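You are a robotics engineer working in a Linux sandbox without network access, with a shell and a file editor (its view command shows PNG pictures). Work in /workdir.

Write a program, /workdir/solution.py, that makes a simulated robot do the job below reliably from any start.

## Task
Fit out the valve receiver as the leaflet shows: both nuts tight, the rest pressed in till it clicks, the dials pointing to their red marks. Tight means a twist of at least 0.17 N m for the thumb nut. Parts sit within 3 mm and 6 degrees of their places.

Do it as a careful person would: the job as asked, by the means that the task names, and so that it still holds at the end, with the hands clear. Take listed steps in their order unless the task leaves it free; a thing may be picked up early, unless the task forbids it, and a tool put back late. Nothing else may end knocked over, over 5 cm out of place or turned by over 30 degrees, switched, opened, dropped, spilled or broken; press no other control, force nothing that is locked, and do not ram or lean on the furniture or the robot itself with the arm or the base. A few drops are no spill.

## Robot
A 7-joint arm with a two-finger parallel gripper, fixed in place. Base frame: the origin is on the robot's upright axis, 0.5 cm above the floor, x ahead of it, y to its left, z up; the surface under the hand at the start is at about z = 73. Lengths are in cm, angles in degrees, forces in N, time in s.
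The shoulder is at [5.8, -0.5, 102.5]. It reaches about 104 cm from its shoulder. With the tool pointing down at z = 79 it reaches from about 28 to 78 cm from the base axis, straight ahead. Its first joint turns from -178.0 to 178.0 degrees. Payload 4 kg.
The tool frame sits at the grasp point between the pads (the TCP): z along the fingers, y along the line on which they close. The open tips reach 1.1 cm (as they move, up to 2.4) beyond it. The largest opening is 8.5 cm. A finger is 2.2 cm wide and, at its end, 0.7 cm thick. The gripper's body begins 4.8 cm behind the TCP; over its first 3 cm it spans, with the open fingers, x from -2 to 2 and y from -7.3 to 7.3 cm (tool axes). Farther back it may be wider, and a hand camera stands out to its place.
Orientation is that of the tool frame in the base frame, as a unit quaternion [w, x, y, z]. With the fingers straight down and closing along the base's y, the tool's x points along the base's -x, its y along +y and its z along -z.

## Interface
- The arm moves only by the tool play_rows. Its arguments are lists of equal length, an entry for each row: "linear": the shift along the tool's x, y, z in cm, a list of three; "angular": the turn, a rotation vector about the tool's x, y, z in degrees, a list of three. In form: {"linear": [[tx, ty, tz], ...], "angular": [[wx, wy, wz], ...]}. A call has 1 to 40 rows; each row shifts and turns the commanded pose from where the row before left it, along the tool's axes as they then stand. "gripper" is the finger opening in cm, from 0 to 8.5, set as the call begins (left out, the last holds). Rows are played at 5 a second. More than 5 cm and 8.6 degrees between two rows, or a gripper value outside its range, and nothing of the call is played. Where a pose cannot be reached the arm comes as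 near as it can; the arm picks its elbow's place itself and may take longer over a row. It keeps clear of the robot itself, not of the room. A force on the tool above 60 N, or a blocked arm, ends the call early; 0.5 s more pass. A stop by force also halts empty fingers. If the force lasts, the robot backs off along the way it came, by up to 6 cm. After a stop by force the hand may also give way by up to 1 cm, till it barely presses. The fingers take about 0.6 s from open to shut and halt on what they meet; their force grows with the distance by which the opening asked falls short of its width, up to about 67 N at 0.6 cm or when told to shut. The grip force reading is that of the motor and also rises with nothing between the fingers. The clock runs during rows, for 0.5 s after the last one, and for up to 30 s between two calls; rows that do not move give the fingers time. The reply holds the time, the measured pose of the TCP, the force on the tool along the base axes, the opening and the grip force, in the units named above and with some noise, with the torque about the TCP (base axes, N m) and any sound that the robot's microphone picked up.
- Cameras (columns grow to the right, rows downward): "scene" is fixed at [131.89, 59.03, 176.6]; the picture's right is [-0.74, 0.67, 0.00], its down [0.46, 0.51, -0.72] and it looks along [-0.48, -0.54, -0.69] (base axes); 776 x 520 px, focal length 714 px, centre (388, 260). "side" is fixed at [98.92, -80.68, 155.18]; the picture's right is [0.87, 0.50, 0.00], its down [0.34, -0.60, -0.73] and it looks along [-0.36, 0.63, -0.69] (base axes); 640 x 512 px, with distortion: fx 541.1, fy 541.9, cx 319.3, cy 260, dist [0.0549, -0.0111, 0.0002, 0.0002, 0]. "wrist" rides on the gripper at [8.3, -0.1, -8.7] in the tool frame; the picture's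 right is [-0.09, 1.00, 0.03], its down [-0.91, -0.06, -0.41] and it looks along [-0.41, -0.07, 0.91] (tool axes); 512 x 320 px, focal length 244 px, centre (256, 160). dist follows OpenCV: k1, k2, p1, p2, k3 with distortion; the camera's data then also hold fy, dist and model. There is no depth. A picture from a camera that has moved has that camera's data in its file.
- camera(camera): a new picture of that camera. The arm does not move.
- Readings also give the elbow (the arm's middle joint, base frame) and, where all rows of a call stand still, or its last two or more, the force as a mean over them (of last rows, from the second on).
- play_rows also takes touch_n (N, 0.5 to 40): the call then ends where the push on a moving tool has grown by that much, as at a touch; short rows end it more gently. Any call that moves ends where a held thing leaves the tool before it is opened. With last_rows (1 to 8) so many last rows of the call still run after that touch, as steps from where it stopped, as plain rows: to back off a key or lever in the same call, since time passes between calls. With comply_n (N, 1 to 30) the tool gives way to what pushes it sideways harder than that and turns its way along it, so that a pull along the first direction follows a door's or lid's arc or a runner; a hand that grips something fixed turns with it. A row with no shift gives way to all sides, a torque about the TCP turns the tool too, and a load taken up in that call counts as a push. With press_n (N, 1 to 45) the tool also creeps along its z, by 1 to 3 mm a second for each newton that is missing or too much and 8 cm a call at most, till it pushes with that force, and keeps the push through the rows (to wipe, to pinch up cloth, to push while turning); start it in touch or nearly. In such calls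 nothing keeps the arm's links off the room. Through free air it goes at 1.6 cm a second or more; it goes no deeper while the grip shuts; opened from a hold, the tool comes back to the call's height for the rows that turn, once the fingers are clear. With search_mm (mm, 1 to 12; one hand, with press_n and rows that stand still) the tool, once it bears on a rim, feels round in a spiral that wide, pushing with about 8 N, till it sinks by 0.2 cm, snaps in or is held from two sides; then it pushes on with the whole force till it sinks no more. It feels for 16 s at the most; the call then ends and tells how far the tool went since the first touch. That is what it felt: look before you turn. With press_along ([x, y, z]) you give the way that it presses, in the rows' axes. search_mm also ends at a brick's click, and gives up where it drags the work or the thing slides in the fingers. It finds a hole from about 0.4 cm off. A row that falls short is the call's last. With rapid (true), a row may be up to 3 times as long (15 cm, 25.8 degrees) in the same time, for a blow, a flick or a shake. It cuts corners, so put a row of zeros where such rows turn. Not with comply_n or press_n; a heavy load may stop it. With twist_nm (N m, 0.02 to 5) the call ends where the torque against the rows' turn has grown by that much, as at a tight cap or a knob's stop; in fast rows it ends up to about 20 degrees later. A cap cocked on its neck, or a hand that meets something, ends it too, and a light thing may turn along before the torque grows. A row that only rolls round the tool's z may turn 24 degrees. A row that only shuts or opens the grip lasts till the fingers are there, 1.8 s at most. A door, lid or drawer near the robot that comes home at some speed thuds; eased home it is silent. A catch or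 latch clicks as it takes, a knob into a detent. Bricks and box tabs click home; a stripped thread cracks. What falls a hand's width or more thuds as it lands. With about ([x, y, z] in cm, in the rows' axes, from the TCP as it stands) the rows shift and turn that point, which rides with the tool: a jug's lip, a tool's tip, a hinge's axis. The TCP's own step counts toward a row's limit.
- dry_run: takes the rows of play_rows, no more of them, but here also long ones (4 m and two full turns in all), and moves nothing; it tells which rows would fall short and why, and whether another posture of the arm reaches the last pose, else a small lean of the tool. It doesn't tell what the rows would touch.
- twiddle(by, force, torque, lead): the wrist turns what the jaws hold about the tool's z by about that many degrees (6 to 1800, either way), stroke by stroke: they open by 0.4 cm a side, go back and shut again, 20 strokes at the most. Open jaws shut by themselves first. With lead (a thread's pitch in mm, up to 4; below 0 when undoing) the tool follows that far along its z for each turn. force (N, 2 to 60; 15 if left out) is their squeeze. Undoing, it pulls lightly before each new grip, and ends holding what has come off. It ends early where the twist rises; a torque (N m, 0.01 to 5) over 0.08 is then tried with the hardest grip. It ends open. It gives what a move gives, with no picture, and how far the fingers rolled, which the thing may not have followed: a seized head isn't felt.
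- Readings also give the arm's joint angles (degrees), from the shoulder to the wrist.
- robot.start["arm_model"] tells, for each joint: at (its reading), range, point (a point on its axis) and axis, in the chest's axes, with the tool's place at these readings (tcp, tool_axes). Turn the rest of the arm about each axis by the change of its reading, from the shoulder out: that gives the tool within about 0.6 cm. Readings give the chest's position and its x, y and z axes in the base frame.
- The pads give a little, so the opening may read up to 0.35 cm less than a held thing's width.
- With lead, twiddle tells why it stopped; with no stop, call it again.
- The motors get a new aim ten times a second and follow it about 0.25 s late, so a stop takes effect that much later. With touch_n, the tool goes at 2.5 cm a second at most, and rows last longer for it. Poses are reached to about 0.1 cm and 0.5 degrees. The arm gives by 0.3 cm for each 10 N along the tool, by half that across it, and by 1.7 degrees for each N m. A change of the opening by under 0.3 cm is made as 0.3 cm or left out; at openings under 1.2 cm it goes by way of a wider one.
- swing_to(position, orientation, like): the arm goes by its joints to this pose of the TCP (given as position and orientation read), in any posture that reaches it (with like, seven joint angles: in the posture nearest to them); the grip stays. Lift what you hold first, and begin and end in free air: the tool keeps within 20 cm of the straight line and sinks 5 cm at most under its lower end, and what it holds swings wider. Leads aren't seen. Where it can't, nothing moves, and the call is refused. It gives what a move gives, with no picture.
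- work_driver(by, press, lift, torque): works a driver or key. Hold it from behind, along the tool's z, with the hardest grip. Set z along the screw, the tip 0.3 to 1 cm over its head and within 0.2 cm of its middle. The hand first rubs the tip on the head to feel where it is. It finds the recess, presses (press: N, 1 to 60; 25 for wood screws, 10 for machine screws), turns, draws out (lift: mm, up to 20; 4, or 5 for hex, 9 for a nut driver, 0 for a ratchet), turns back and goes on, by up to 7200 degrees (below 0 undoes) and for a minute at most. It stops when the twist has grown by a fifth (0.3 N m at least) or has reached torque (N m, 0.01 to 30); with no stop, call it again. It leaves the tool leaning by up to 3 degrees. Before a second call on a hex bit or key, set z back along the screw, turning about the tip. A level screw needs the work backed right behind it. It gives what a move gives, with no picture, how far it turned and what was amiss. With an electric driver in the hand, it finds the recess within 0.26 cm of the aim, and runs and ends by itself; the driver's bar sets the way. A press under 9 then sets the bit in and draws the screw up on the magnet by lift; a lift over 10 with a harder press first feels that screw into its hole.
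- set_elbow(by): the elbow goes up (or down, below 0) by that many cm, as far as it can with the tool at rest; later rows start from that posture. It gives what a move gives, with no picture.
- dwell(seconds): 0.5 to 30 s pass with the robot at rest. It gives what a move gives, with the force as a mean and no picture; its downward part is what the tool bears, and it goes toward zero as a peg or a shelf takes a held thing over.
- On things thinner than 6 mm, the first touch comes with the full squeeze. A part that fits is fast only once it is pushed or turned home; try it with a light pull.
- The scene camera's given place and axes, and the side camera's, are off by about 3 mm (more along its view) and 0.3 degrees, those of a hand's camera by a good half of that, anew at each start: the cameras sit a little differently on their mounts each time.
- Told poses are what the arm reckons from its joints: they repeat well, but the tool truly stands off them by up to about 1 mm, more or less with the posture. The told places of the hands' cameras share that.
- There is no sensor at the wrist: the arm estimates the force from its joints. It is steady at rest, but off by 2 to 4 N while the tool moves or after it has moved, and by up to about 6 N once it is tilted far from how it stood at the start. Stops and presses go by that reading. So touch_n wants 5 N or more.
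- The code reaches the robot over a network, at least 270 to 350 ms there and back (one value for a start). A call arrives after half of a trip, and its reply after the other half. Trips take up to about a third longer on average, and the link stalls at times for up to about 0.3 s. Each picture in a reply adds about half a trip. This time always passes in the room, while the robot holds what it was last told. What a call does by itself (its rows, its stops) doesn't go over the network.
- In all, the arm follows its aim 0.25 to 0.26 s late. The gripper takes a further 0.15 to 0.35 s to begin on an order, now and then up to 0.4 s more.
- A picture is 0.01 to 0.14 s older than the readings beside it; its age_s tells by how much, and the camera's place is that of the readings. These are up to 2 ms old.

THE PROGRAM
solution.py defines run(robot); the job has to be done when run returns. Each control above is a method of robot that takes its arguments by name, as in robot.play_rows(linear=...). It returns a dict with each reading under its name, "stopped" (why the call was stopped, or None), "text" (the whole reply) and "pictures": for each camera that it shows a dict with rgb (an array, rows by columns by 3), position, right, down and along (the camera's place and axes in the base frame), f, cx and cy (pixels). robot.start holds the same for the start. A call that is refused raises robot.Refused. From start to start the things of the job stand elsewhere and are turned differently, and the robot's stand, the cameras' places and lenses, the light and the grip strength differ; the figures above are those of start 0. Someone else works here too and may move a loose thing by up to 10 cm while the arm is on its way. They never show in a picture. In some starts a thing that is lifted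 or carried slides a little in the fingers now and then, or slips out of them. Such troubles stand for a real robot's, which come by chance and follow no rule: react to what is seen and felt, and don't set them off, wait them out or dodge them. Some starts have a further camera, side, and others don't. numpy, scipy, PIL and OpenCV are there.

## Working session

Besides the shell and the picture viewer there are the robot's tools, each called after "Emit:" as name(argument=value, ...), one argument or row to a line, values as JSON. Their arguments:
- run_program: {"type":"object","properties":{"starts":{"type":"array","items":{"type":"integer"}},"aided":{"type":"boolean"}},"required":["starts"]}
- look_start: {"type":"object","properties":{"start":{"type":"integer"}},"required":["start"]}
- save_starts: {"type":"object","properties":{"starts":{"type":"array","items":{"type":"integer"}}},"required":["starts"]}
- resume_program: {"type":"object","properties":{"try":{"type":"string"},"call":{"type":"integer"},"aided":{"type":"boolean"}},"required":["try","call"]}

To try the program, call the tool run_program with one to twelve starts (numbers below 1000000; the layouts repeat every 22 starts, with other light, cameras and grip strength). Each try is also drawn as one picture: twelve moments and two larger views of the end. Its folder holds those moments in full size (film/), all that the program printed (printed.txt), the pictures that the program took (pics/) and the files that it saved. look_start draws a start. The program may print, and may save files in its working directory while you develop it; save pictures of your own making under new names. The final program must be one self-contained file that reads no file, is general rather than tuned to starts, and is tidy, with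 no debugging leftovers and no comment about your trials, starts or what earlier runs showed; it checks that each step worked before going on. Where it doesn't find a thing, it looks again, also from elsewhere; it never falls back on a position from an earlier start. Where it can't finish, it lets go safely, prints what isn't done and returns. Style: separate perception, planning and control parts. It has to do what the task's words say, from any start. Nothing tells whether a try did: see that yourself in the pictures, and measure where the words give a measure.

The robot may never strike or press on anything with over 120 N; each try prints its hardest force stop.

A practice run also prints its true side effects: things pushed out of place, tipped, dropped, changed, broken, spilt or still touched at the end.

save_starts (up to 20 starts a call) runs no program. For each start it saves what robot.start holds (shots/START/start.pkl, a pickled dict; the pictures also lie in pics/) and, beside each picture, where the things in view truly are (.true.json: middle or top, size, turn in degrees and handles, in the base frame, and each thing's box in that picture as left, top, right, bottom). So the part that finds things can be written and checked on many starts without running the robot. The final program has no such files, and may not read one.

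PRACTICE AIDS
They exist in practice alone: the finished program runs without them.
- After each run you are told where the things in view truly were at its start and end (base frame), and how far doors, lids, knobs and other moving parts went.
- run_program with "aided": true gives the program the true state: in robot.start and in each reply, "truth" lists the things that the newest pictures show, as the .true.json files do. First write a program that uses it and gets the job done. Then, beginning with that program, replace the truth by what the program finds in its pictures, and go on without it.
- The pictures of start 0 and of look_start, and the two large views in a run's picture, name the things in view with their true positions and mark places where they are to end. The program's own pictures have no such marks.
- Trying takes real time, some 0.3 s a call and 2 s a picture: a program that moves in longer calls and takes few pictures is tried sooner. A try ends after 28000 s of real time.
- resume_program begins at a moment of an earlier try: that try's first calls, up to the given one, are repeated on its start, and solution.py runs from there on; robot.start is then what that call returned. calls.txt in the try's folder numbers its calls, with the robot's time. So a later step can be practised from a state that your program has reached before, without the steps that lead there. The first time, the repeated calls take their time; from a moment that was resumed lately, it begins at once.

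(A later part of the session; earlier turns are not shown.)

```bash
cd /workdir && sed -n 1400,1880p solution.py
```

```text
    def refit_board(self, views, near):
        """Measures the board with the most care near a point. It lies fast, so a fit that strays from the others is wrong."""
        self.board_fits = self.board_fits or [self.board]
        usual = Pose(self.board_fits[0].R, np.median([pose.t for pose in self.board_fits], 0))
        fit = follow(self.board_shape, usual, views, near, 0.001, self.screens())
        if fit.support > 0.2 and norm(fit.pose(usual.inverse(near)) - near) < 0.35:
            self.board = fit.pose
            self.board_fits.append(fit.pose)
            self.table = np.median([pose.t[2] for pose in self.board_fits]) - 0.8 * self.scale

    def refit_cabinet(self, views, near):
        """Measures the cabinet anew, with the most care near a point; False if the views show that it is not there."""
        screens = [(part.shape, part.pose) for part in self.parts if part.pose and self.over_cabinet(part.middle, 3)]
        share = max(Tracing(self.cabinet_shape, self.cabinet, view, screens).share for view in views)
        if share < (0.05 if self.over_cabinet(near) else 0.25):
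            return True
        fit = follow(self.cabinet_shape, self.cabinet, views, near, 0.2, screens)
        if fit.support > 0.15:
            self.move_cabinet(fit.pose)
        return fit.support > 0.15 or share < 0.2

    def seat(self, part):
        return self.place(self.cabinet, part.seat)

    def misfit(self, part):
        """A part's pose relative to its seat."""
        return self.seat(part).inverse @ part.pose

    def is_in_seat(self, part):
        misfit = self.misfit(part)
        return norm(misfit.t[:2]) < 0.3 and abs(misfit.t[2]) < 0.75 * part.depth and angle_between(misfit.axis, Z) < 10

    def move_cabinet(self, pose):
        self.cabinet = pose
        for part in self.parts:
            if part.seated:
                part.pose = self.place(pose, part.seat)


# ======================================================================================
# Planning: the arm's postures and the room that it has
# ======================================================================================

UPPER_ARM, FOREARM, HAND_LENGTH, FULL_STRETCH = 42.07, 31.44, 30.95, 72.8
JOINT_AXES = np.array([Z, Y, -Z, Y, -Z, Y, -Z])
EASY_JOINTS = np.array([[-150, -60, -150, 26, -145, -100, -145], [150, 100, 150, 130, 145, 100, 145]])
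UTMOST_JOINTS = np.array([[-170, -90, -170, 12, -171, -114, -171], [170, 120, 170, 141, 171, 114, 171]])


class Arm:
    """The arm's kinematics, with the elbow kept up."""

    def __init__(self, start):
        self.shoulder = np.array(start["chest position"]) + 6 * X

    def postures(self, tools):
        """The joint angles for each tool pose, for both ways of turning the wrist."""
        wrist = (tools.t - tools.axis * HAND_LENGTH - self.shoulder).reshape(-1, 3)
        bend = np.arccos(np.clip((dot(wrist, wrist) - UPPER_ARM ** 2 - FOREARM ** 2) / (2 * UPPER_ARM * FOREARM), -1, 1))
        pan = np.arctan2(wrist[:, 1], wrist[:, 0])
        stoop = np.arctan2(norm(wrist[:, :2]), wrist[:, 2]) - np.arctan2(np.sin(bend), UPPER_ARM / FOREARM + np.cos(bend))
        M = Rotation.from_euler("ZY", np.c_[pan, stoop + bend]).as_matrix().swapaxes(1, 2) @ (tools.R * [-1, -1, 1])
        joints = np.degrees(np.c_[pan, stoop, 0 * pan, bend, np.arctan2(-M[:, 1, 2], M[:, 0, 2]),
                                  np.arccos(np.clip(M[:, 2, 2], -1, 1)), np.arctan2(-M[:, 2, 1], -M[:, 2, 0])])
        return np.array([joints, wrap(joints * [1, 1, 1, 1, 1, -1, 1] + [0, 0, 0, 0, 180, 0, 180])])

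    def chain(self, joints):
        """The elbows, wrists and tool poses for rows of joint angles."""
        turns = [turn(np.outer(angles, axis)) for angles, axis in zip(joints.T, JOINT_AXES)]
        upper = turns[0] @ turns[1]
        fore = upper @ turns[2] @ turns[3]
        hand = fore @ turns[4] @ turns[5] @ turns[6] * [-1, -1, 1]
        elbows = self.shoulder + UPPER_ARM * upper[..., 2]
        wrists = elbows + FOREARM * fore[..., 2]
        return elbows, wrists, Poses(hand, wrists + HAND_LENGTH * hand[..., 2])

    def spine(self, joints):
        """Points along the middle of the links, for rows of joint angles."""
        elbows, wrists, tools = self.chain(joints)
        knots = [0.7 * self.shoulder + 0.3 * elbows, elbows, wrists, tools.t - 18 * tools.axis]
        return np.concatenate([np.linspace(a, b, 9, axis=1) for a, b in zip(knots, knots[1:])], 1)

    def raised(self, tools, height):
        """Poses straight above others, drawn in as far as the arm's length demands."""
        wrists = tools.t - tools.axis * HAND_LENGTH - self.shoulder
        outward, stretch = wrists * [1, 1, 0], np.maximum(FULL_STRETCH, norm(wrists))
        excess = norm(outward) - np.sqrt(np.maximum(stretch ** 2 - (wrists[..., 2] + height) ** 2, 0))
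        return tools.shifted(Z * height - unit(outward) * np.maximum(excess, 0)[..., None])


def strain(joints):
    """The cost of postures near the joints' limits or with a straight wrist; infinite past the limits."""
    excess = np.maximum((joints[..., None, :] - EASY_JOINTS) / (UTMOST_JOINTS - EASY_JOINTS), 0).max(-2)
    cost = (excess ** 2).sum(-1) + np.maximum(1 - np.abs(joints[..., 5]) / 20, 0)
    return np.where(excess.max(-1) > 1, np.inf, cost)


def lattice(blocks, spacing):
    """Points over the outside of a body made of boxes."""
    points = np.vstack([list(product(*(np.linspace(low, high, int(np.ceil((high - low) / spacing)) + 1)
                                       for low, high in block.T))) for block in blocks])
    return points[~((points[:, None] > blocks[:, 0] + 0.01) & (points[:, None] < blocks[:, 1] - 0.01)).all(2).any(1)]


@cache
def hand_blocks(opening):
    """One finger and the rest of the hand as boxes, with some room round all but the pad."""
    fingers = finger_blocks(opening)
    return np.vstack([fingers[:2], np.vstack([fingers[2:4], body_blocks(opening)]) + [[-0.2], [0.2]]])


@cache
def hand_points(opening):
    """Points close together on the pads, and farther apart on the rest of the hand."""
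    fingers = finger_blocks(opening)
    return lattice(fingers[[0, 1, 4, 5]], 0.56), lattice(np.vstack([fingers[[2, 3, 6, 7]], body_blocks(opening)]), 1.4)


class Relief:
    """A map of the heights of all that stands round a point."""

    def __init__(self, ground, points, centre, half, cell):
        self.corner, self.cell, self.widened = centre[:2] - half, cell, {}
        self.heights = np.float32(ground(level_grid(centre, half, cell)))
        points = points[(np.abs(points - centre)[:, :2] < half - 1).all(1)]
        np.maximum.at(self.heights, self.cells(points), np.float32(points[:, 2]))

    def cells(self, points):
        return tuple(np.clip((points[..., k] - self.corner[k]) / self.cell + 0.5, 0, len(self.heights) - 1).astype(int)
                     for k in (0, 1))

    def gaps(self, points, margin):
        """For each set of points, how far it could sink if everything were wider by the margin."""
        if margin not in self.widened:
            reach = norm(level_grid((0, 0, 0), int(margin / self.cell), 1)) * self.cell <= margin
            self.widened[margin] = cv2.dilate(self.heights, reach.astype(np.uint8))
        return (points[..., 2] - self.widened[margin][self.cells(points)]).min(-1)


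class Room:
    """The free space over the bench, with one part (the one being handled) left out."""

    def __init__(self, arm, bench, but=None):
        self.arm, self.ground, self.points = arm, bench.safe_ground, bench.obstacles(but)
        self.relief = Relief(self.ground, self.points, arm.shoulder, 110, 0.4)
        self.swing_floor = bench.table + (12 if bench.lost else 7)
        self.bench, self.close_ups = bench, {}

    def close_up(self, point):
        """A finer relief round a point."""
        key = tuple(np.round(point[:2]))
        if key not in self.close_ups:
            self.close_ups[key] = Relief(self.ground, self.points, point, 13, 0.1)
        return self.close_ups[key]

    def arm_gaps(self, joints):
        return self.relief.gaps(self.arm.spine(joints), 4.0) - 4.6

    def hand_gaps(self, tools, opening, margin, load=np.empty((0, 3))):
        pads, body = hand_points(round(opening, 1))
        return self.relief.gaps(tools(np.vstack([pads[::5], body, load])), margin)

    def lifting(self, tool, opening, part):
        """The poses by which the hand lifts a part; one at the table's edge is first drawn in, close over the top."""
        inward, room_left = self.bench.nearest_edge(part.middle)
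        path = Poses.of([tool.shifted(0.4 * Z + inward * distance) for distance in range(1, 9)])
        load = tool.inverse(part.pose(part.shape.skin(0.5)[0]))
        steps = np.cumprod((self.hand_gaps(path, opening, 0.5, load) > 0) & (np.arange(1, 9) < 8 - room_left)).sum()
        return [path[steps - 1], path[steps - 1].shifted(Z * HOVER)] if steps > 1 else [tool.shifted(Z * HOVER)]

    def swing_is_clear(self, start, end, opening, load):
        joints = np.linspace(start, end, int(np.abs(end - start) @ [3, 3, 2, 2, 1, 1, 0.5] / 4) + 2)
        tools = self.arm.chain(joints)[2]
        arm_gaps = self.arm_gaps(joints)
        return (tools(np.vstack([*hand_points(round(opening)), load]))[..., 2].min() > self.swing_floor
                and self.hand_gaps(tools, opening, 2.1, load).min() > 2.2
                and arm_gaps.min() >= min(2.0, *arm_gaps[[0, -1]]))

    def route(self, tool, joints, goal, wrist_way, opening, load):
        """How to get to a goal: a pose to rise to, and the posture to swing to before coming down; or None."""
        way = np.abs(self.arm.postures(tool)[:, 0] - joints).sum(1).argmin()
        for rise, fall in sorted(product((0, 3, 6, 9, 13, 18, 26, 36), repeat=2), key=sum):
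            above = self.arm.raised(tool, rise)
            start = joints + wrap(self.arm.postures(above) - self.arm.postures(tool))[way, 0]
            end, arrival = (self.arm.postures(self.arm.raised(goal, height))[wrist_way, 0] for height in (fall, 0))
            if np.isfinite(strain(end)) and np.abs(end - arrival).max() < 70 and self.swing_is_clear(start, end, opening, load):
                return above, end
        return None

    def swing_legs(self, start, end):
        """The postures at which to break a swing so that the tool keeps near a straight line in each leg."""
        path = self.arm.chain(np.linspace(start, end, 11))[2].t
        if norm(path - np.linspace(path[0], path[-1], 11)).max() < 14 and path[:, 2].min() > path[[0, -1], 2].min() - 3:
            return [end]
        return self.swing_legs(start, (start + end) / 2) + self.swing_legs((start + end) / 2, end)

    def viewpoint(self, mount, point, distance, joints, others, wanted):
        """A tool pose and wrist way for seeing a point from a wanted side, but not as the other views do; or None."""
        sides = np.array([Z] + [turn(level(a) * tilt) @ Z for tilt in (15, 30, 45, 58) for a in range(0, 360, 30)])
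        sides, ups, ranges = map(np.array, zip(*product(sides, map(level, range(0, 360, 30)), (1, 1.2, 1.5, 2))))
        right = unit(np.cross(ups, sides))
        R = np.stack([right, np.cross(right, sides), -sides], 2) @ mount.R.T
        tools = Poses(R, point + sides * ranges[:, None] * distance - R @ mount.t)
        postures = self.arm.postures(tools)
        costs = strain(postures) + np.abs(postures - joints).max(-1) / 120 + 2 * ranges
        costs += np.min([(8 - 6 * side[2]) * (1 - sides @ side) for side in wanted], 0)
        costs += 4 * (self.relief.gaps(point + sides[:, None] * np.arange(2.0, 25)[:, None], 0.6) < 0)
        for view in others:
            costs += 4 * np.maximum(1 - angle_between(sides, view.camera.t - point) / 50, 0)
        for way, index in zip(*np.unravel_index(np.argsort(costs, None)[:np.isfinite(costs).sum()], costs.shape)):
            if (all(self.hand_gaps(tools[[index]], opening, 1.7)[0] > 1.5 for opening in (8.5, 1.5))
                    and self.arm_gaps(postures[way, [index]])[0] > 1):
                return tools[index], way
        return None


# ======================================================================================
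# Planning: how to hold a part so that it can be both taken and put in its place
# ======================================================================================

# By how much the fingers may open beyond a part's width, with the room wanted round them and the cost.
CLEARANCES = [(0.45, 0.0, 1.5), (0.9, 0.15, 0.5), (1.8, 0.35, 0.0)]
# How far the finger tips reach past the middle of a pinch, and how far to its side the pads stand.
PAD_PLACES = np.array([(1.3, 0), (0.9, 0), *product((0.6, 0.48, 0.35, 0.1), (0, -0.4, 0.4, -0.75, 0.75)), (-0.15, 0)])
POOR_GRIP = 0.6    # the cost of a grip above which the pads get little of a part
RELAY_COST = 1.0
SHALLOW_COST = 1.5    # of carrying a part to its seat in the very tips of the fingers
RIM_COST = 3.5     # of pressing a stiff coil once more by its rim, about which it can swing
HOVER = 3.0
EYE = np.array([[8.3, 0, -8.7]])    # about where the wrist camera sits on the hand


def fits_in_hand(points, shifts, width):
    """For each shift of some points in the tool frame, whether they can come in from ahead without meeting the hand."""
    low, high = hand_blocks(width).swapaxes(0, 1)
    sideways = np.abs(points[:, 1:2])
    point, block = np.nonzero((sideways > low[:, 1] + 0.1) & (sideways < high[:, 1] + 0.5) & (points[:, 2:] < high[:, 2] + 0.5))
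    x, _, z = np.moveaxis(points[point] + shifts[:, None], -1, 0)
    return ~((x > low[block, 0]) & (x < high[block, 0]) & (z < high[block, 2])).any(1)


class Grips:
    """Ways to hold a part: tool poses in its frame, and the pinches' middles in the tool frame."""

    def __init__(self, tools, contacts, widths, waisted, costs, period):
        self.tools, self.contacts, self.widths, self.costs = tools, contacts, widths, costs
        self.waisted = waisted    # whether the part is wider elsewhere than between the pads
        self.twins = [Pose(turn(Z * angle)) for angle in range(0, 360, period or 15)]

    @classmethod
    def along(cls, part, lines, down, leans, period, breadth=1.05):
        """Grips that close along lines (pinch, axis, cost) on all within a breadth of them, the tool leaning about each."""
        columns, skin = [], part.shape.skin(0.4)[0]
        depths, sides = PAD_PLACES.T
        for pinch, axis, cost in lines:
            point = pinch.point * part.shape.scale
            offsets = part.shape.cloud - point
            along = offsets @ axis
            near = along[dot(offsets, offsets) - along ** 2 < breadth ** 2]
            width, middle = round(np.ptp(near) + 0.05, 1), (near.min() + near.max()) / 2
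            if width > 8.0:
                continue
            wider = offsets[np.abs(along - middle) > width / 2 + 0.04][::3]
            contacts = np.c_[sides, 0 * sides, tip_reach(width) - depths]
            costs = cost + 0.7 * (1.3 - depths) ** 2 + 4 * np.maximum(0.35 - depths, 0) ** 2 + 0.5 * np.abs(sides)
            for ahead in turn(np.outer(leans, axis)) @ unit(down - axis * (axis @ down)):
                R = np.c_[np.cross(axis, ahead), axis, ahead]
                x, _, z = (wider @ R).T[..., None]
                good = ~((np.abs(x + sides) < 1.1) & (z < depths) & (z > depths - 3.75)).any(0)
                good &= bool(pinch.axes) | (depths + 0.55 * abs(ahead[2]) > 0.3)
                good[good] = fits_in_hand((skin - point - axis * middle) @ R, contacts[good], width)
                columns.append([np.asarray(column)[good] for column in (
                    [R] * len(good), point + axis * middle - contacts @ R.T, contacts, [width] * len(good),
                    [len(wider) > 0] * len(good), costs)])
        R, t, *others = map(np.concatenate, zip(*columns))
        return cls(Poses(R, t), *others, period)

    @classmethod
    def firm(cls, part, roll):
        """The grips in which a part stays as it is. Those in which it hides its foot from the camera cost more."""
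        fan = [level(roll + angle) for angle in range(0, part.kind.period or 15, 15)]
        lines = [(pinch, axis, pinch.cost)
                 for pinch in part.kind.pinches if np.isfinite(pinch.cost) for axis in pinch.axes or fan]
        leans = [0] + [side * a for a in (12, 24, 33, 40, 46, 55, 65, 78, 90, 105, 120, 140, 180) for side in (1, -1)]
        grips = cls.along(part, lines, -Z, leans, part.kind.period)
        eyes = grips.tools(EYE)[:, 0]
        if part.kind in VALVES:
            grips.costs += 0.6 * np.clip((55 - angle_between(eyes, Z)) / 20, 0, 1)
        if part.kind is HORN:
            grips.costs += 1.5 * part.shape.hides(np.tile(-1.2 * X, (len(eyes), 1)), eyes) * (eyes[:, 2] > 4)
        return grips

    @classmethod
    def makeshift(cls, part, loose):
        """Grips from any side, for getting a part out of an awkward place; it may turn in them, most in loose ones."""
        lines, tilts = [], range(-35, 36, 7) if loose else range(-28, 29, 14)
        for pinch, angle, tilt in product(part.kind.pinches, range(0, 360, 15), tilts):
            axis = unit(level(angle) + Z * np.tan(np.radians(tilt))) @ part.pose.R
            skew = np.arccos(min(np.abs(np.array(pinch.axes) @ axis).max() if pinch.axes else norm(axis[:2]), 1))
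            if skew < 0.3 or part.kind is not HORN:
                lines.append((pinch, axis, 1 + 1.5 * skew + min(pinch.cost, 1.5)))
        up, leans = part.pose.R[2], (0, -14, 14, -28, 28, -42, 42, -52, 52, -62, 62)
        lines += [(replace(pinch, point=pinch.point + 0.4 * up), axis, cost + 2) for pinch, axis, cost in lines if loose]
        return cls.along(part, lines, -up, leans, 360, 1.7 if loose else 1.05)

    @classmethod
    def atop(cls, part):
        """The ways of setting the tips of the shut fingers on a part's top."""
        spins, leans = np.array(list(product(range(0, 360, 15), range(-48, 49, 12)))).T
        R, nothing = turn(np.outer(spins, Z)) @ turn(np.outer(180 + leans, Y)), np.zeros(len(leans))
        contacts = np.outer(-np.sign(leans), X) + Z * tip_reach(0)
        return cls(Poses(R, Z * part.shape.bounds[1] - dot(R, contacts[:, None])), contacts, nothing, nothing > 0, nothing, 360)

    @classmethod
    def present(cls, part, hold):
        """The one grip in which a part is being held."""
        return cls(Poses.of([hold.pose.inverse]), hold.contact[None], np.array([round(hold.width, 1)]),
                   np.ptp(hold.pose(part.shape.vertices), axis=0)[1:2] > hold.width + 0.4, np.zeros(1), part.kind.period)


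def backed(tool, distance):
    return tool.shifted(-distance * tool.axis)


def way_out(tool):
    """The way up that slides the pads along themselves."""
    return unit(Z - tool.R[:, 1] * tool.R[2, 1])


def roll_of(part, hold):
    """The heading, in a part's own frame, of the line across it that is to be level while it lies."""
    if hold:
        return heading(hold.pose.R[1])
    return heading(np.cross(part.pose.R[2], Z)) if abs(part.pose.axis[2]) < 0.9 else 0


@dataclass
class Stance:
    """Where the hand takes or leaves a part, and how far it may open there."""
    cost: float
    part: Pose = None
    hold: Hold = None
    wrist_way: int = 0
    opening: float = 0.0
    back: float = 0.0     # how far the hand has to draw back along its fingers before it can rise
    direct: bool = True

    def __bool__(self):
        return bool(np.isfinite(self.cost))

    @property
    def tool(self):
        return self.part @ self.hold.pose.inverse


class Site:
    """A place of a part, and what each of the wanted grips costs there. Care weighs a leaning tool and a blocked view."""

    def __init__(self, room, part, pose, grips, care, wanted=True):
        self.room, self.pose, self.grips = room, pose, grips
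        self.tools = Poses.of([pose @ twin @ grips.tools for twin in grips.twins])
        self.widths = np.tile(grips.widths, len(grips.twins))
        self.around = room.close_up(pose(part.shape.middle))
        self.itself = Relief(lambda grid: 0 * grid[..., 2], pose(part.shape.cloud), pose(part.shape.middle), 9, 0.1)
        leans, tilts = angle_between(self.tools.axis, -Z), self.tools.R[:, 2, 1]
        possible = np.resize(wanted, len(leans)) & (leans < 92) & (np.abs(tilts) < 0.6)
        self.all_costs = np.where(possible, care * (leans / 45) ** 2 + 6 * tilts ** 2, np.inf)
        sight_lines = pose.t + unit(self.tools(EYE) - pose.t) * np.arange(2.5, 11, 0.7)[:, None]
        self.all_costs += min(care, 1) ** 2 * (self.around.gaps(sight_lines, 0.0) < 0)
        for tool in part.tried:
            self.all_costs += 2 * np.exp(-3 * ((self.tools.R - tool.R) ** 2).sum((1, 2)) - norm(self.tools.t - tool.t) / 2)
        self.ways, (self.openings, self.backs) = np.zeros(len(leans), int), np.zeros((2, len(leans)))
        for more_costs in (self.posture_costs, self.pad_costs, self.body_costs, self.approach_costs):
            chosen = np.flatnonzero(np.isfinite(self.all_costs))
            for width in set(self.widths[chosen]):
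                group = chosen[self.widths[chosen] == width]
                for batch in np.array_split(group, len(group) // 500 + 1):
                    self.all_costs[batch] += more_costs(batch, width)
        self.costs = self.all_costs.reshape(len(grips.twins), -1).min(0)

    def posture_costs(self, batch, _):
        arm, tools = self.room.arm, self.tools[batch]
        low, high, aloft = map(arm.postures, (tools, tools.shifted(Z * HOVER), arm.raised(tools, 12)))
        costs = np.where(np.abs(high - low).max(-1) < 40, np.maximum(strain(low), strain(high)), np.inf)
        costs += 2.5 * (np.isinf(strain(aloft)) | (np.abs(aloft - high).max(-1) > 70))
        self.ways[batch] = costs.argmin(0)
        return np.where(self.room.arm_gaps(low[0]) > 0.5, costs.min(0), np.inf)

    def pad_costs(self, batch, width):
        tools, costs = self.tools[batch], np.full(len(batch), np.inf)
        gaps = self.around.gaps(tools(hand_points(width)[0]), 0.0)
        fitting = np.flatnonzero(gaps > 0.08)
        for extra, margin, cost in CLEARANCES:
            opening = min(round(width + extra, 2), 8.5)
            fitting = fitting[self.around.gaps(tools[fitting](hand_points(opening)[0]), margin) > 0.08]
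            costs[fitting], self.openings[batch[fitting]] = cost, opening
        return costs + np.maximum(0.3 - gaps, 0)

    def body_costs(self, batch, width):
        points = self.tools[batch](hand_points(min(round(width + 0.9, 1), 8.5))[1])
        cramped = self.room.relief.gaps(points, 1.0) < 0.7
        self.openings[batch[cramped]] = np.minimum(self.openings[batch[cramped]], width + 0.9)
        return np.where(self.room.relief.gaps(points, 0.4) > 0.2, 0.8 * cramped, np.inf)

    def approach_costs(self, batch, width):
        """Where the part overhangs the hand, that has to come in along its fingers."""
        costs, (pads, body) = np.full(len(batch), np.inf), hand_points(min(round(width + 0.9, 1), 8.5))
        for back in (0, 1.5, 3, 5):
            left = np.flatnonzero(np.isinf(costs))
            tools, waisted = backed(self.tools[batch[left]], back), self.grips.waisted[batch[left] % len(self.grips.costs)]
            clear = (self.itself.gaps(tools(body), 0.1) > 0.2) & ~(waisted & (self.itself.gaps(tools(pads), 0.2) < 0))
            if back:
                clear &= (self.around.gaps(tools(pads), 0.0) > 0.08) & (self.room.relief.gaps(tools(body), 0.4) > 0.2)
                self.openings[batch[left]] = np.minimum(self.openings[batch[left]], width + 0.9)
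            costs[left[clear]], self.backs[batch[left]] = 0.5 * np.sqrt(back), back
        return costs

    def stance(self, index, cost):
        grips = self.grips
        twin, grip = divmod(index, len(grips.costs))
        hold = Hold(grips.tools[grip].inverse, grips.contacts[grip], grips.widths[grip], grips.costs[grip])
        return Stance(cost, self.pose @ grips.twins[twin], hold, self.ways[index], self.openings[index], self.backs[index])

    def best(self, other_costs=0.0):
        """The stance for the grip that costs least, together with what it costs elsewhere."""
        costs = self.grips.costs + self.costs + other_costs
        grip = costs.argmin()
        return self.stance(self.all_costs[grip::len(costs)].argmin() * len(costs) + grip, costs[grip])


class Planner:
    """Plans the way of one part to its seat: straight there, or by a place where it is laid down and taken anew."""

    def __init__(self, arm, bench, part, hold=None):
        self.bench, self.part, self.seat = bench, part, bench.seat(part)
        self.room = Room(arm, bench, part)
        self.hold, self.roll = hold, roll_of(part, hold)
        self.firm = Grips.firm(part, self.roll)
        self.lying = turn(part.kind.rests[0]) @ turn(Z * -self.roll * part.kind.is_round)
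        self.goal = self.at_seat(self.firm)

    def site(self, pose, grips, care=0.5, wanted=True):
        return Site(self.room, self.part, pose, grips, care, wanted)

    def at_seat(self, grips):
        site = self.site(self.seat, grips, 4 if self.part.kind is NUT else 1)
        site.costs += SHALLOW_COST * (tip_reach(grips.widths) - grips.contacts[:, 2] < 0.25)
        site.costs += RIM_COST * (self.part.kind in COILS and self.part.presses > 0) * (grips.widths > 3)
        return site

    def free_spots(self):
        """Roomy level places in easy reach, some of them near the part; for one that can roll, on the board if possible."""
        bench, shoulder = self.bench, self.room.arm.shoulder
        grid = bench.board(level_grid((0, -6, 0), (42, 18), 1.0)).reshape(-1, 3)
        grid[:, 2] = bench.ground(grid)
        size = self.part.shape.radius + 1
        rings = grid[:, None] + circle(size, 12)
        even = (np.ptp(bench.ground(rings), axis=1) < 0.1) & bench.on_table(grid[:, None] + circle(size + 6, 12)).all(1)
        scores = sum(self.room.relief.gaps(grid[:, None], size + margin) > -height
                     for margin, height in ((0, 0.1), (1.5, 0.1), (3, 1), (5, 2), (8, 4), (12, 8)))
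        scores = np.where(even & (self.room.relief.gaps(grid[:, None], size - 0.5) > -0.1), scores, -np.inf)
        scores += 3 * self.part.kind.is_round * (grid[:, 2] > bench.table) - np.abs(norm((grid - shoulder)[:, :2]) - 52) / 5
        scores, grid = scores[np.isfinite(scores)], grid[np.isfinite(scores)]
        near = strongest(zip(scores - norm(grid - self.part.middle) / 7, grid), 8, 2)
        return strongest([*product([np.inf], near), *zip(scores, grid)], 8, 5)

    def rated(self, poses, onward):
        """Poses, each with the cost of taking the part there and going on, which each firm grip does at its own cost."""
        wanted = self.firm.costs + onward < min(self.firm.costs + onward) + 6
        costs = [self.site(pose, self.firm, wanted=wanted).best(onward).cost + norm(pose.t - self.part.pose.t) / 100
                 for pose in poses]
        return sorted(zip(costs, poses), key=first)

    @cached_property
    def relays(self):
        """Rated poses in which the part may be laid down on its way."""
        poses = self.laid_out(np.eye(3) if self.part.kind in (TRANSFORMER, NUT, DIAL) else self.lying)
        by_holders = [self.site(pose, self.firm).costs + cost + RELAY_COST for cost, pose in self.holders]
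        return self.rated(poses, np.min([self.goal.costs, *by_holders], 0))
```

```bash
cd /workdir && sed -n 1880,2340p solution.py
```

```text
    @cached_property
    def holders(self):
        """Rated poses in those of the board's holders in which there is room for the part."""
        body = self.part.shape.cloud[self.part.shape.cloud[:, 2] > 0.3]
        return self.rated([pose for pose in self.bench.holders(self.part.kind)
                           if self.room.close_up(pose.t).gaps(pose(body), 0.1) > -0.35], self.goal.costs + 1.5)

    def detours(self):
        """Worse poses to leave the part in: tipped, so that it drops into a relay's pose, or halfway turned over."""
        tips = turn([0 * Z] + [level(side) * tip for tip in (25, 45) for side in range(0, 360, 45)])
        detours = [(cost + 6 * (1 - R[2, 2]), self.grounded(R @ pose.R, pose(self.part.shape.middle)).shifted(Z * 0.7))
                   for cost, pose in self.relays[:8] for R in tips]
        return detours + [(8, pose.shifted(Z * 0.3)) for pose in self.laid_out(self.lying) if self.part.pose.axis[2] < -0.8]

    def grounded(self, R, spot):
        """The pose with these axes in which the part touches the ground at a spot."""
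        pose = Pose(R, spot) @ Pose(t=-self.part.shape.middle)
        return pose.shifted(Z * (self.bench.ground(spot) - pose(self.part.shape.vertices)[:, 2].min()))

    def laid_out(self, rest):
        """Poses at free places in which the part is turned as in this rest, with any heading."""
        return [self.grounded(R @ rest, spot) for spot in self.free_spots() for R in turn(np.outer(range(0, 360, 30), Z))]

    def by_relay(self, relays, grips, costs_so_far, to_beat):
        """The best site for laying the part down and the cost of going on from there, if it beats a cost."""
        best = None
        for onward, pose in sorted(relays, key=first):
            if onward + (grips.costs + costs_so_far).min() / 2 + 0.3 >= to_beat:
                break
            site = self.site(pose, grips, wanted=np.isfinite(costs_so_far))
            cost = onward + site.best(costs_so_far).cost / 2
            if cost < to_beat:
                best, to_beat = site, cost
        return best, to_beat

    def taking(self, aside=False):
        """The stance for taking the part, to its seat or only aside."""
        def better(source, relays):
            relay, cost = self.by_relay(relays, source.grips, source.costs, best.cost - RELAY_COST)
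            return replace(source.best(relay.costs), cost=cost + RELAY_COST, direct=False) if relay else best

        firm = self.site(self.part.pose, self.firm)
        best = Stance(np.inf) if aside else firm.best(self.goal.costs)
        if best.cost > 4 + 0.5 * min(self.part.relays, 3):
            best = better(firm, self.relays + ([] if aside else self.holders))
        if best.cost < 5.5:
            return best
        makeshift = self.site(self.part.pose, Grips.makeshift(self.part, loose=False))
        if not (firm.best() or makeshift.best()):
            makeshift = self.site(self.part.pose, Grips.makeshift(self.part, loose=True))
        best = better(makeshift, self.relays)
        if not best and (anyhow := firm.best() or makeshift.best()):
            detours = self.detours()
            best = better(firm, detours) or better(makeshift, detours) or replace(anyhow, direct=False)
        return best

    def is_as_planned(self, taken):
        """Whether the part sits in the hand much as it was meant to."""
        change = self.hold.pose @ taken.hold.pose.inverse
        return norm(change(self.hold.contact) - self.hold.contact) < 0.4 and norm(turn_vector(change.R)) < 6

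    def seating(self, taken):
        """The stance for putting the part into its seat as it is held, unless it had better be taken anew."""
        def best(hold):
            return self.at_seat(Grips.present(self.part, hold)).best(self.hold.cost)

        stance = best(self.hold)
        if not taken.direct:
            return stance if stance.cost < 4 else Stance(np.inf)
        return best(taken.hold) if self.is_as_planned(taken) and not stance else stance

    def laying_down(self, taken, anyhow):
        """The stance for laying the held part down: well for taking it again, or just as it hangs."""
        def best(relays, drops, holders=()):
            for drop in drops:
                raised = [*holders, *((cost, pose.shifted(Z * drop)) for cost, pose in relays)]
                site, cost = self.by_relay(raised, Grips.present(self.part, self.hold), np.zeros(1), np.inf)
                if self.is_as_planned(taken):
                    site = self.by_relay(holders, Grips.present(self.part, taken.hold), np.zeros(1), cost - 1)[0] or site
                if site:
                    return site.best()
            return Stance(np.inf)

        if anyhow:
            return best([(0, pose) for pose in self.laid_out(self.part.pose.R)], (0, 0.3, 0.8, 2))
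        return best(self.relays, (0, 0.3), self.holders if np.isfinite(self.hold.cost) else ()) or best(self.detours(), (0, 0.3))

    def raking(self):
        """How the shut fingers can push the part to a better place: their pose, the wrist way and the shift; or None."""
        def awkwardness(shift):
            end = part.middle + shift
            return (min(self.site(part.pose.shifted(shift), self.firm).best().cost, 8) - norm(shift) / 10
                    + max(norm((end - room.arm.shoulder)[:2]) - 65, 0) / 2
                    + sum(room.relief.gaps(end[None], margin) < -10 for margin in np.arange(4, 11, 0.5)))

        part, room, options = self.part, self.room, []
        body, as_it_lies = part.pose(part.shape.skin(0.3)[0]), awkwardness(0 * Z)
        scene = Relief(room.ground, np.vstack([room.points, part.pose(part.shape.cloud)]), part.middle, 16, 0.1)
        for way, length in product(map(level, range(0, 360, 20)), (1.5, 3, 6, 9)):
            path = body + way * np.arange(0.5, length + 0.1, 0.5)[:, None, None]
            if room.close_up(part.middle).gaps(path, 0.0).min() > -0.4 and self.bench.on_table(part.middle + way * (length + 6)):
                options.append((awkwardness(way * length), way * length))
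        shifts = [shift for cost, shift in sorted(options, key=first) if cost < as_it_lies]
        return next(filter(None, (self.push(body, scene, shift) for shift in shifts)), None)

    def push(self, body, scene, shift):
        """The pose and wrist way from which the shut fingers can give the part a shift, and their own shift; or None."""
        room, middle, way, (pads, rest) = self.room, self.part.middle, unit(shift), hand_points(0)
        R = np.array([turn(level(side) * lean) @ turn(Z * roll) @ turn(Y * 180) for lean in (0, 20, 35, 50, 62, 72)
                      for side in range(0, 360 if lean else 1, 20) for roll in range(0, 360, 30)])
        tips, height = Poses(R, np.zeros((len(R), 3)))(pads), np.ptp(body[:, 2])
        low = tips[..., 2] - tips[..., 2].min(1, keepdims=True) < height
        noses = (tips * low[..., None]).sum(1) / low.sum(1, keepdims=True)
        behind = np.where(low, (tips - noses[:, None]) @ way, 0).max(1) + ((middle - body) @ way).max() + 0.5
        places = middle - noses - np.outer(behind, way)
        places[:, 2] = body[:, 2].min() - tips[..., 2].min(1)
        lifts = np.maximum(0.25 - scene.gaps(tips + places[:, None], 0.1), 0.25)
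        start, halfway, end = (Poses(R, places + np.outer(lifts, Z) + (shift + way / 2) * share) for share in (0, 0.5, 1))
        before, after = room.arm.postures(start), room.arm.postures(end)
        clear = (lifts < 0.6 * height) & (room.arm_gaps(before[0]) > 0.5) & (np.abs(after - before).max(-1) < 60)
        for tools in (start, halfway, end):
            clear &= (room.close_up(middle).gaps(tools(pads), 0.0) > 0.1) & (room.relief.gaps(tools(rest), 0.4) > 0.3)
        costs = np.where(clear, np.maximum(strain(before), strain(after)) + 2 * lifts + R[:, 2, 2], np.inf)
        wrist_way, index = np.unravel_index(costs.argmin(), costs.shape)
        return (start[index], wrist_way, shift + way / 2) if np.isfinite(costs.min()) else None

    def pushing(self):
        """The stance for pressing on the part in its seat with shut fingers."""
        return replace(self.site(self.seat, Grips.atop(self.part), 2).best(), opening=0)

    def stroke(self):
        """The stance at which the longest easy stroke for turning a seated nut begins, and its angle."""
        site, twins = self.goal, len(self.firm.twins)
        costs = site.all_costs.reshape(twins, -1)
        joints = self.room.arm.postures(site.tools)[site.ways, np.arange(len(site.ways))].reshape(twins, -1, 7)
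        smooth = np.abs(joints - np.roll(joints, 1, 0)).max(-1) < 35
        best, worst = (np.inf, 0, 0), costs
        for steps in range(1, 12):
            worst = np.where(np.roll(smooth, steps - 1, 0), np.maximum(worst, np.roll(costs, steps, 0)), np.inf)
            total = worst / 3 + self.firm.costs + 5 * np.abs(self.firm.contacts[:, 0]) + 14 / steps
            best = min(best, (total.min(), total.argmin(), steps))
        cost, index, steps = best
        return site.stance(index, cost), 15 * steps


ENTERED = 0.2    # how far a part has to sink to count as in its holes


class Groping:
    """Chooses where to try next for holes that a part has missed.

    A spot is a shift along the camera's line of sight, one across it, and a turn.
    """
    SPOTS = np.moveaxis(np.mgrid[-28:29, -20:21, -14:15], 0, -1) * [0.025, 0.025, 1]

    def __init__(self, kind, sight, doubt):
        self.sight, twist = sight, 5.5 if kind in VALVES else 0.5 * kind.play + 0.01
        self.spread = doubt * np.array([0.1 if sight[2] < -0.35 else 0.2, 0.05, twist])
        self.slack = np.array([0.09, 0.09, 1.5 * kind.play + 0.01])
        self.hints, self.untried = 0, 1
        self.drifts, self.heights = [], {}

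    def hint(self, spot, seen, weight):
        """Notes where the camera puts a part that stands on the surface at a spot.

        The camera errs most along its line of sight, so the height that it gives tells of its error.
        """
        sight = self.sight
        error = np.clip(seen[2] * sight[2] * norm(sight[:2]) / (sight[2] ** 2 + 0.06), -0.5, 0.5)
        holes = (spot - seen) * [1, 1, 0] + X * error
        self.hints += weight * (1 + ((self.SPOTS - holes) / self.spread) ** 2 / 3).prod(-1) ** -2

    def missed(self, aimed, reached, height):
        """Notes a try: where it was aimed, and where and how low the part got when it was pressed."""
        self.drifts.append(reached - aimed)
        self.heights[tuple(aimed)] = height
        for spot in (aimed, reached):
            self.untried *= 1 - 0.6 * np.exp(-norm((self.SPOTS - spot) / self.slack) ** 4)

    def next_spot(self, surface):
        """A spot where the part turns out to have sunk below the surface, or else the likeliest one."""
        lowest = min(self.heights, key=self.heights.get)
        if self.heights[lowest] < surface - ENTERED:
            return np.array(lowest)
        likeliest = gaussian_filter(self.hints * self.untried, self.slack / [0.05, 0.05, 2]).argmax()
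        return self.SPOTS.reshape(-1, 3)[likeliest] - np.mean(self.drifts, 0) / 2


# ======================================================================================
# Control: moving the hand
# ======================================================================================


class Trouble(Exception):
    """A step that did not work."""


class Slip(Trouble):
    """A part has left the fingers."""


class Impasse(Trouble):
    """A step that is unlikely to work when it is simply tried again."""


def rows_between(start, goal, step, angle):
    """The shifts and turns, in the tool's axes, of rows that lead evenly from one pose to another."""
    spin = turn_vector(start.R.T @ goal.R)
    count = int(max(norm(goal.t - start.t) / step, norm(spin) / angle)) + 1
    return [((goal.t - start.t) / count @ start.R @ R, spin / count)
            for R in turn(np.outer(np.arange(count) / count, spin))]


STILL = (0 * Z, 0 * Z)
SLACK = 5        # N; a grip force below this holds nothing
TIGHT = 0.2      # N m; what is asked of a nut, and a margin for the reading
THREAD = 2600    # more than the turn that runs a nut down its stud


class Hand:
    """The robot's controls, and what it last reported."""

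    def __init__(self, robot):
        self.robot, self.arm = robot, Arm(robot.start)
        self.part = self.hold = None
        self.clicked = False
        self.read(robot.start)
        told = self.tool.inverse @ View(self.picture("wrist")).camera
        self.mount = Mount(told, told)

    def read(self, reply):
        self.tool = Pose(Rotation.from_quat(np.roll(reply["orientation"], -1)).as_matrix(), reply["position"])
        self.joints = np.array(reply["joint angles"])
        self.opening, self.squeeze = reply["grip_width"], reply["grasp_force"]
        self.force = np.array(reply.get("mean force", reply["contact_force"]))
        self.torque = np.array(reply["torque"])
        self.listen(reply)

    def note(self, reply):
        """Takes in the reply to a move and checks the hold; returns why the move was stopped, or an empty text."""
        self.read(reply)
        if self.hold:
            part = self.part
            part.pose = self.tool @ self.hold.pose
            if self.opening < 0.5:
                part.last_seen, part.pose = (part.last_seen + 3 * part.middle) / 4, None
                part.home, self.part, self.hold = self.clicked, None, None
                raise Slip("it slipped out of the fingers")
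            if self.squeeze < SLACK:
                self.grip(0)
            part.last_seen = part.middle
        return reply.get("stopped") or ""

    def listen(self, reply):
        self.clicked |= any(sound in str(reply.get("heard")) for sound in ("snap", "click"))

    def picture(self, camera):
        reply = self.robot.camera(camera=camera)
        self.listen(reply)
        return reply["pictures"][camera]

    def look(self):
        return View(self.picture("wrist"), self.mount, self.opening)

    def play(self, rows, **options):
        """Plays rows; returns why they were stopped, or an empty text."""
        options = {name: np.asarray(value).tolist() for name, value in options.items()}
        for begin in range(0, len(rows), 40):
            linear, angular = np.swapaxes(rows[begin:begin + 40], 0, 1).tolist()
            try:
                reply = self.robot.play_rows(linear=linear, angular=angular, **options)
            except self.robot.Refused as refusal:
                raise Trouble(f"a move was refused: {refusal}") from None
            if stopped := self.note(reply):
                return stopped
        return ""

    def move(self, goal, step=3.0, angle=8.0, **options):
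        """Moves straight to a pose. A stop for a thing that has left the fingers is no reason to stay."""
        for _ in range(3):
            stopped = self.play(rows_between(self.tool, goal, step, angle), **options)
            if "left the tool" not in stopped:
                break
        return stopped

    def feel_to(self, goal, step, force):
        """Moves to a pose unless something is in the way; returns whether it got there."""
        return not self.move(goal, step, touch_n=force) or norm(goal.t - self.tool.t) < step

    def grip(self, opening):
        self.play([STILL] * 2, gripper=np.clip(opening, 0, 8.5))

    def clasp(self, width):
        """Closes the fingers on something of about this width, but no harder than is needed to carry it."""
        for opening in np.arange(width - 0.3, 0.1, -0.31):
            self.grip(opening)
            if self.squeeze > 3 * SLACK:
                break

    def release(self, stance=None):
        """Opens the fingers as far as the stance allows and draws them off the part."""
        self.part = self.hold = None
        self.grip(stance.opening if stance else self.opening + 1)
        if stance and stance.back:
            self.move(backed(self.tool, stance.back), 1.0)
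        self.move(self.tool.shifted(way_out(self.tool) * HOVER), 1.0)

    def reach_in(self, tool, back):
        """Brings the open fingers from above round a part; returns whether they got there."""
        return all(self.feel_to(backed(tool, distance), 0.4, 7) for distance in sorted({back, 0}, reverse=True))

    def orbit(self, centre, angle, step, **options):
        """Turns about the z axis of a pose in the tool frame."""
        count = int(abs(angle) / step - 0.01) + 1
        return self.play([(0 * Z, centre.axis * angle / count)] * count, about=centre.t, **options)

    def moment(self, point):
        """The torque on the tool, in the base's axes, about a point in the tool frame."""
        return self.torque - np.cross(self.tool.R @ point, self.force) / 100

    def wind(self, start, stance, span, step, limit):
        """Gives a nut one clockwise stroke and goes back to the start; returns the angle and the twist that the nut bore."""
        centre = stance.hold.pose
        self.grip(0)
        if abs(self.opening - stance.hold.width) > 0.5:
            raise Trouble("it is not between the fingers")
        if self.orbit(centre, -span, step, twist_nm=limit):
            self.orbit(centre, -4, 2)
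        loaded = self.moment(centre.t)
        self.grip(stance.opening)
        borne = (loaded - self.moment(centre.t)) @ (self.tool @ centre).axis
        turned = wrap(heading(((self.tool @ centre).inverse @ start @ centre).R[:, 0]) - 90) + 90
        self.orbit(centre, turned, 20, rapid=True)
        if norm(self.tool.t - start.t) > 0.04:
            self.move(start)
        return turned, borne

    def screw_down(self, start, stance, span):
        """Turns a nut stroke by stroke; returns whether it came to a halt and bore the full twist again and again."""
        limit, total, borne, proofs = 0.25, 0, 0, []
        for _ in range(80):
            turned, borne = self.wind(start, stance, span, 4 if proofs or borne > TIGHT else 8, limit)
            total += turned
            if borne > TIGHT and (turned < min(span, 30) or total > THREAD):
                proofs.append(min(borne, 0.5))
            elif turned >= min(span - 2, 30):
                proofs.clear()
            if borne <= TIGHT and turned < span - 2:
                limit = min(limit + 0.05, 0.5)
            if sum(proofs) > 0.8 or total > THREAD + 700:
                break
        return sum(proofs) > 0.8

    def swing(self, joints, halvings=3):
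        """Goes to a posture by the joints; in shorter legs where the robot finds no way, and at last by rows."""
        goal = self.arm.chain(joints[None])[2][0]
        try:
            stopped = self.note(self.robot.swing_to(
                position=goal.t.tolist(), like=joints.tolist(),
                orientation=np.roll(Rotation.from_matrix(goal.R).as_quat(), 1).tolist()))
        except self.robot.Refused:
            if halvings:
                self.swing((self.joints + joints) / 2, halvings - 1)
                return self.swing(joints, halvings - 1)
            stopped = self.move(goal)
        if "left the tool" in stopped and halvings:
            self.swing(joints, halvings - 1)
        elif stopped:
            raise Trouble(f"the arm was stopped on its way: {stopped}")

    def travel(self, room, goal, wrist_way):
        """Goes up as far as needed, swings over the goal and comes down to it, feeling its way."""
        load = self.hold.pose(self.part.shape.skin(0.8)[0]) if self.hold else np.empty((0, 3))
        for _ in range(4):
            route = room.route(self.tool, self.joints, goal, wrist_way, self.opening, load)
            if route and norm(route[0].t - self.tool.t) < 0.5:
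                break
            self.move(route[0] if route else self.arm.raised(self.tool, 5))
        else:
            raise Trouble("no clear way for the arm")
        for joints in room.swing_legs(self.joints, route[1]):
            self.swing(joints)
        if norm(goal.t - self.tool.t) > 0.5 and not self.feel_to(goal, 1.0, 12):
            self.move(self.arm.raised(self.tool, HOVER))
            raise Trouble("the hand was stopped on its way down")


class Press:
    """A push along the z axis of a pose.

    The arm gives under the load, so it is led the other way by as much. It turns with a part that binds in its seat.
    Offsets are pairs of a shift and a turn.
    """

    def __init__(self, hand, place):
        self.hand, self.place, self.start = hand, place, hand.tool
        self.foot, self.axis = hand.tool.inverse(place.t), place.axis @ hand.tool.R
        self.idle_force, self.idle_moment = hand.force, hand.moment(self.foot)
        self.sideways = np.eye(3) - np.outer(place.axis, place.axis)
        self.give = np.array([0.008 * unit((place.t - hand.arm.shoulder) @ self.sideways), 0 * Z])    # per N
        self.force, (self.lead, self.eased) = 0, np.zeros((2, 2, 3))

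    def offset(self):
        tool = self.hand.tool
        return np.array([(tool(self.foot) - self.place.t) @ self.sideways, turn_vector(tool.R @ self.start.R.T)])

    def bear(self, force, rows=(STILL,) * 3):
        """Pushes with a force; past what the robot can keep up by itself, by aiming deeper. A stop takes the push off."""
        lead = self.eased - self.give * force
        step, options = (lead - self.lead) / 3 @ self.hand.tool.R, dict(press_n=force, press_along=-self.axis)
        if force > 45:
            step[0], options = step[0] - self.axis * 0.085 * (force - self.force) / 3, {}
        stopped = self.hand.play([step] * 3 + list(rows), about=self.foot, **options)
        self.force, self.lead = (0, self.offset()) if stopped else (force, lead)

    def measure_give(self):
        shift = 0.035 * (self.hand.force - self.idle_force)
        given = (self.offset() - [shift, 0 * Z] - self.lead) @ self.sideways
        self.give = np.clip(given / self.force, [[-0.025], [-0.12]], [[0.025], [0.12]])

    def ease(self):
        """Lets the next push turn the way that the part is being twisted or tilted; returns whether it is twisted."""
        moment = self.hand.moment(self.foot) - self.idle_moment
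        twist, tilt = moment @ self.place.axis, moment @ self.sideways
        binds = abs(twist) > 0.28
        self.eased[1] += binds * np.clip(5 * twist, -2.5, 2.5) * self.place.axis
        self.eased[1] += np.clip(5 * (norm(tilt) - 0.3), 0, 1.5) * unit(tilt)
        return binds

    def wiggle(self, angle):
        """Presses lightly and turns to and fro, so that pins on the rims of their holes slide in."""
        rows = [(0 * Z, self.axis * angle / 3 * way) for way in np.repeat([1, -1, -1, 1, 0] if angle else [0], 3)]
        for _ in range(3):
            self.bear(14, rows)
            if self.hand.clicked or not self.ease():
                break
        self.place = Pose(self.place.R, self.hand.tool(self.foot))

    def drive(self, forces):
        """Presses with one force after the other until there is a click, and eases off again."""
        hand = self.hand
        for force in (force for force in forces if force >= self.force):
            if hand.clicked or self.place.inverse(hand.tool(self.foot))[2] < -2:
                break
            for stage in [*range(self.force + 15, force - 14, 15), force]:
                self.bear(stage)
            if self.force and not hand.clicked:
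                self.measure_give()
                self.ease()
        if self.force:
            self.bear(3)


# ======================================================================================
# Control: looking round
# ======================================================================================

SLANT = 0.7
```

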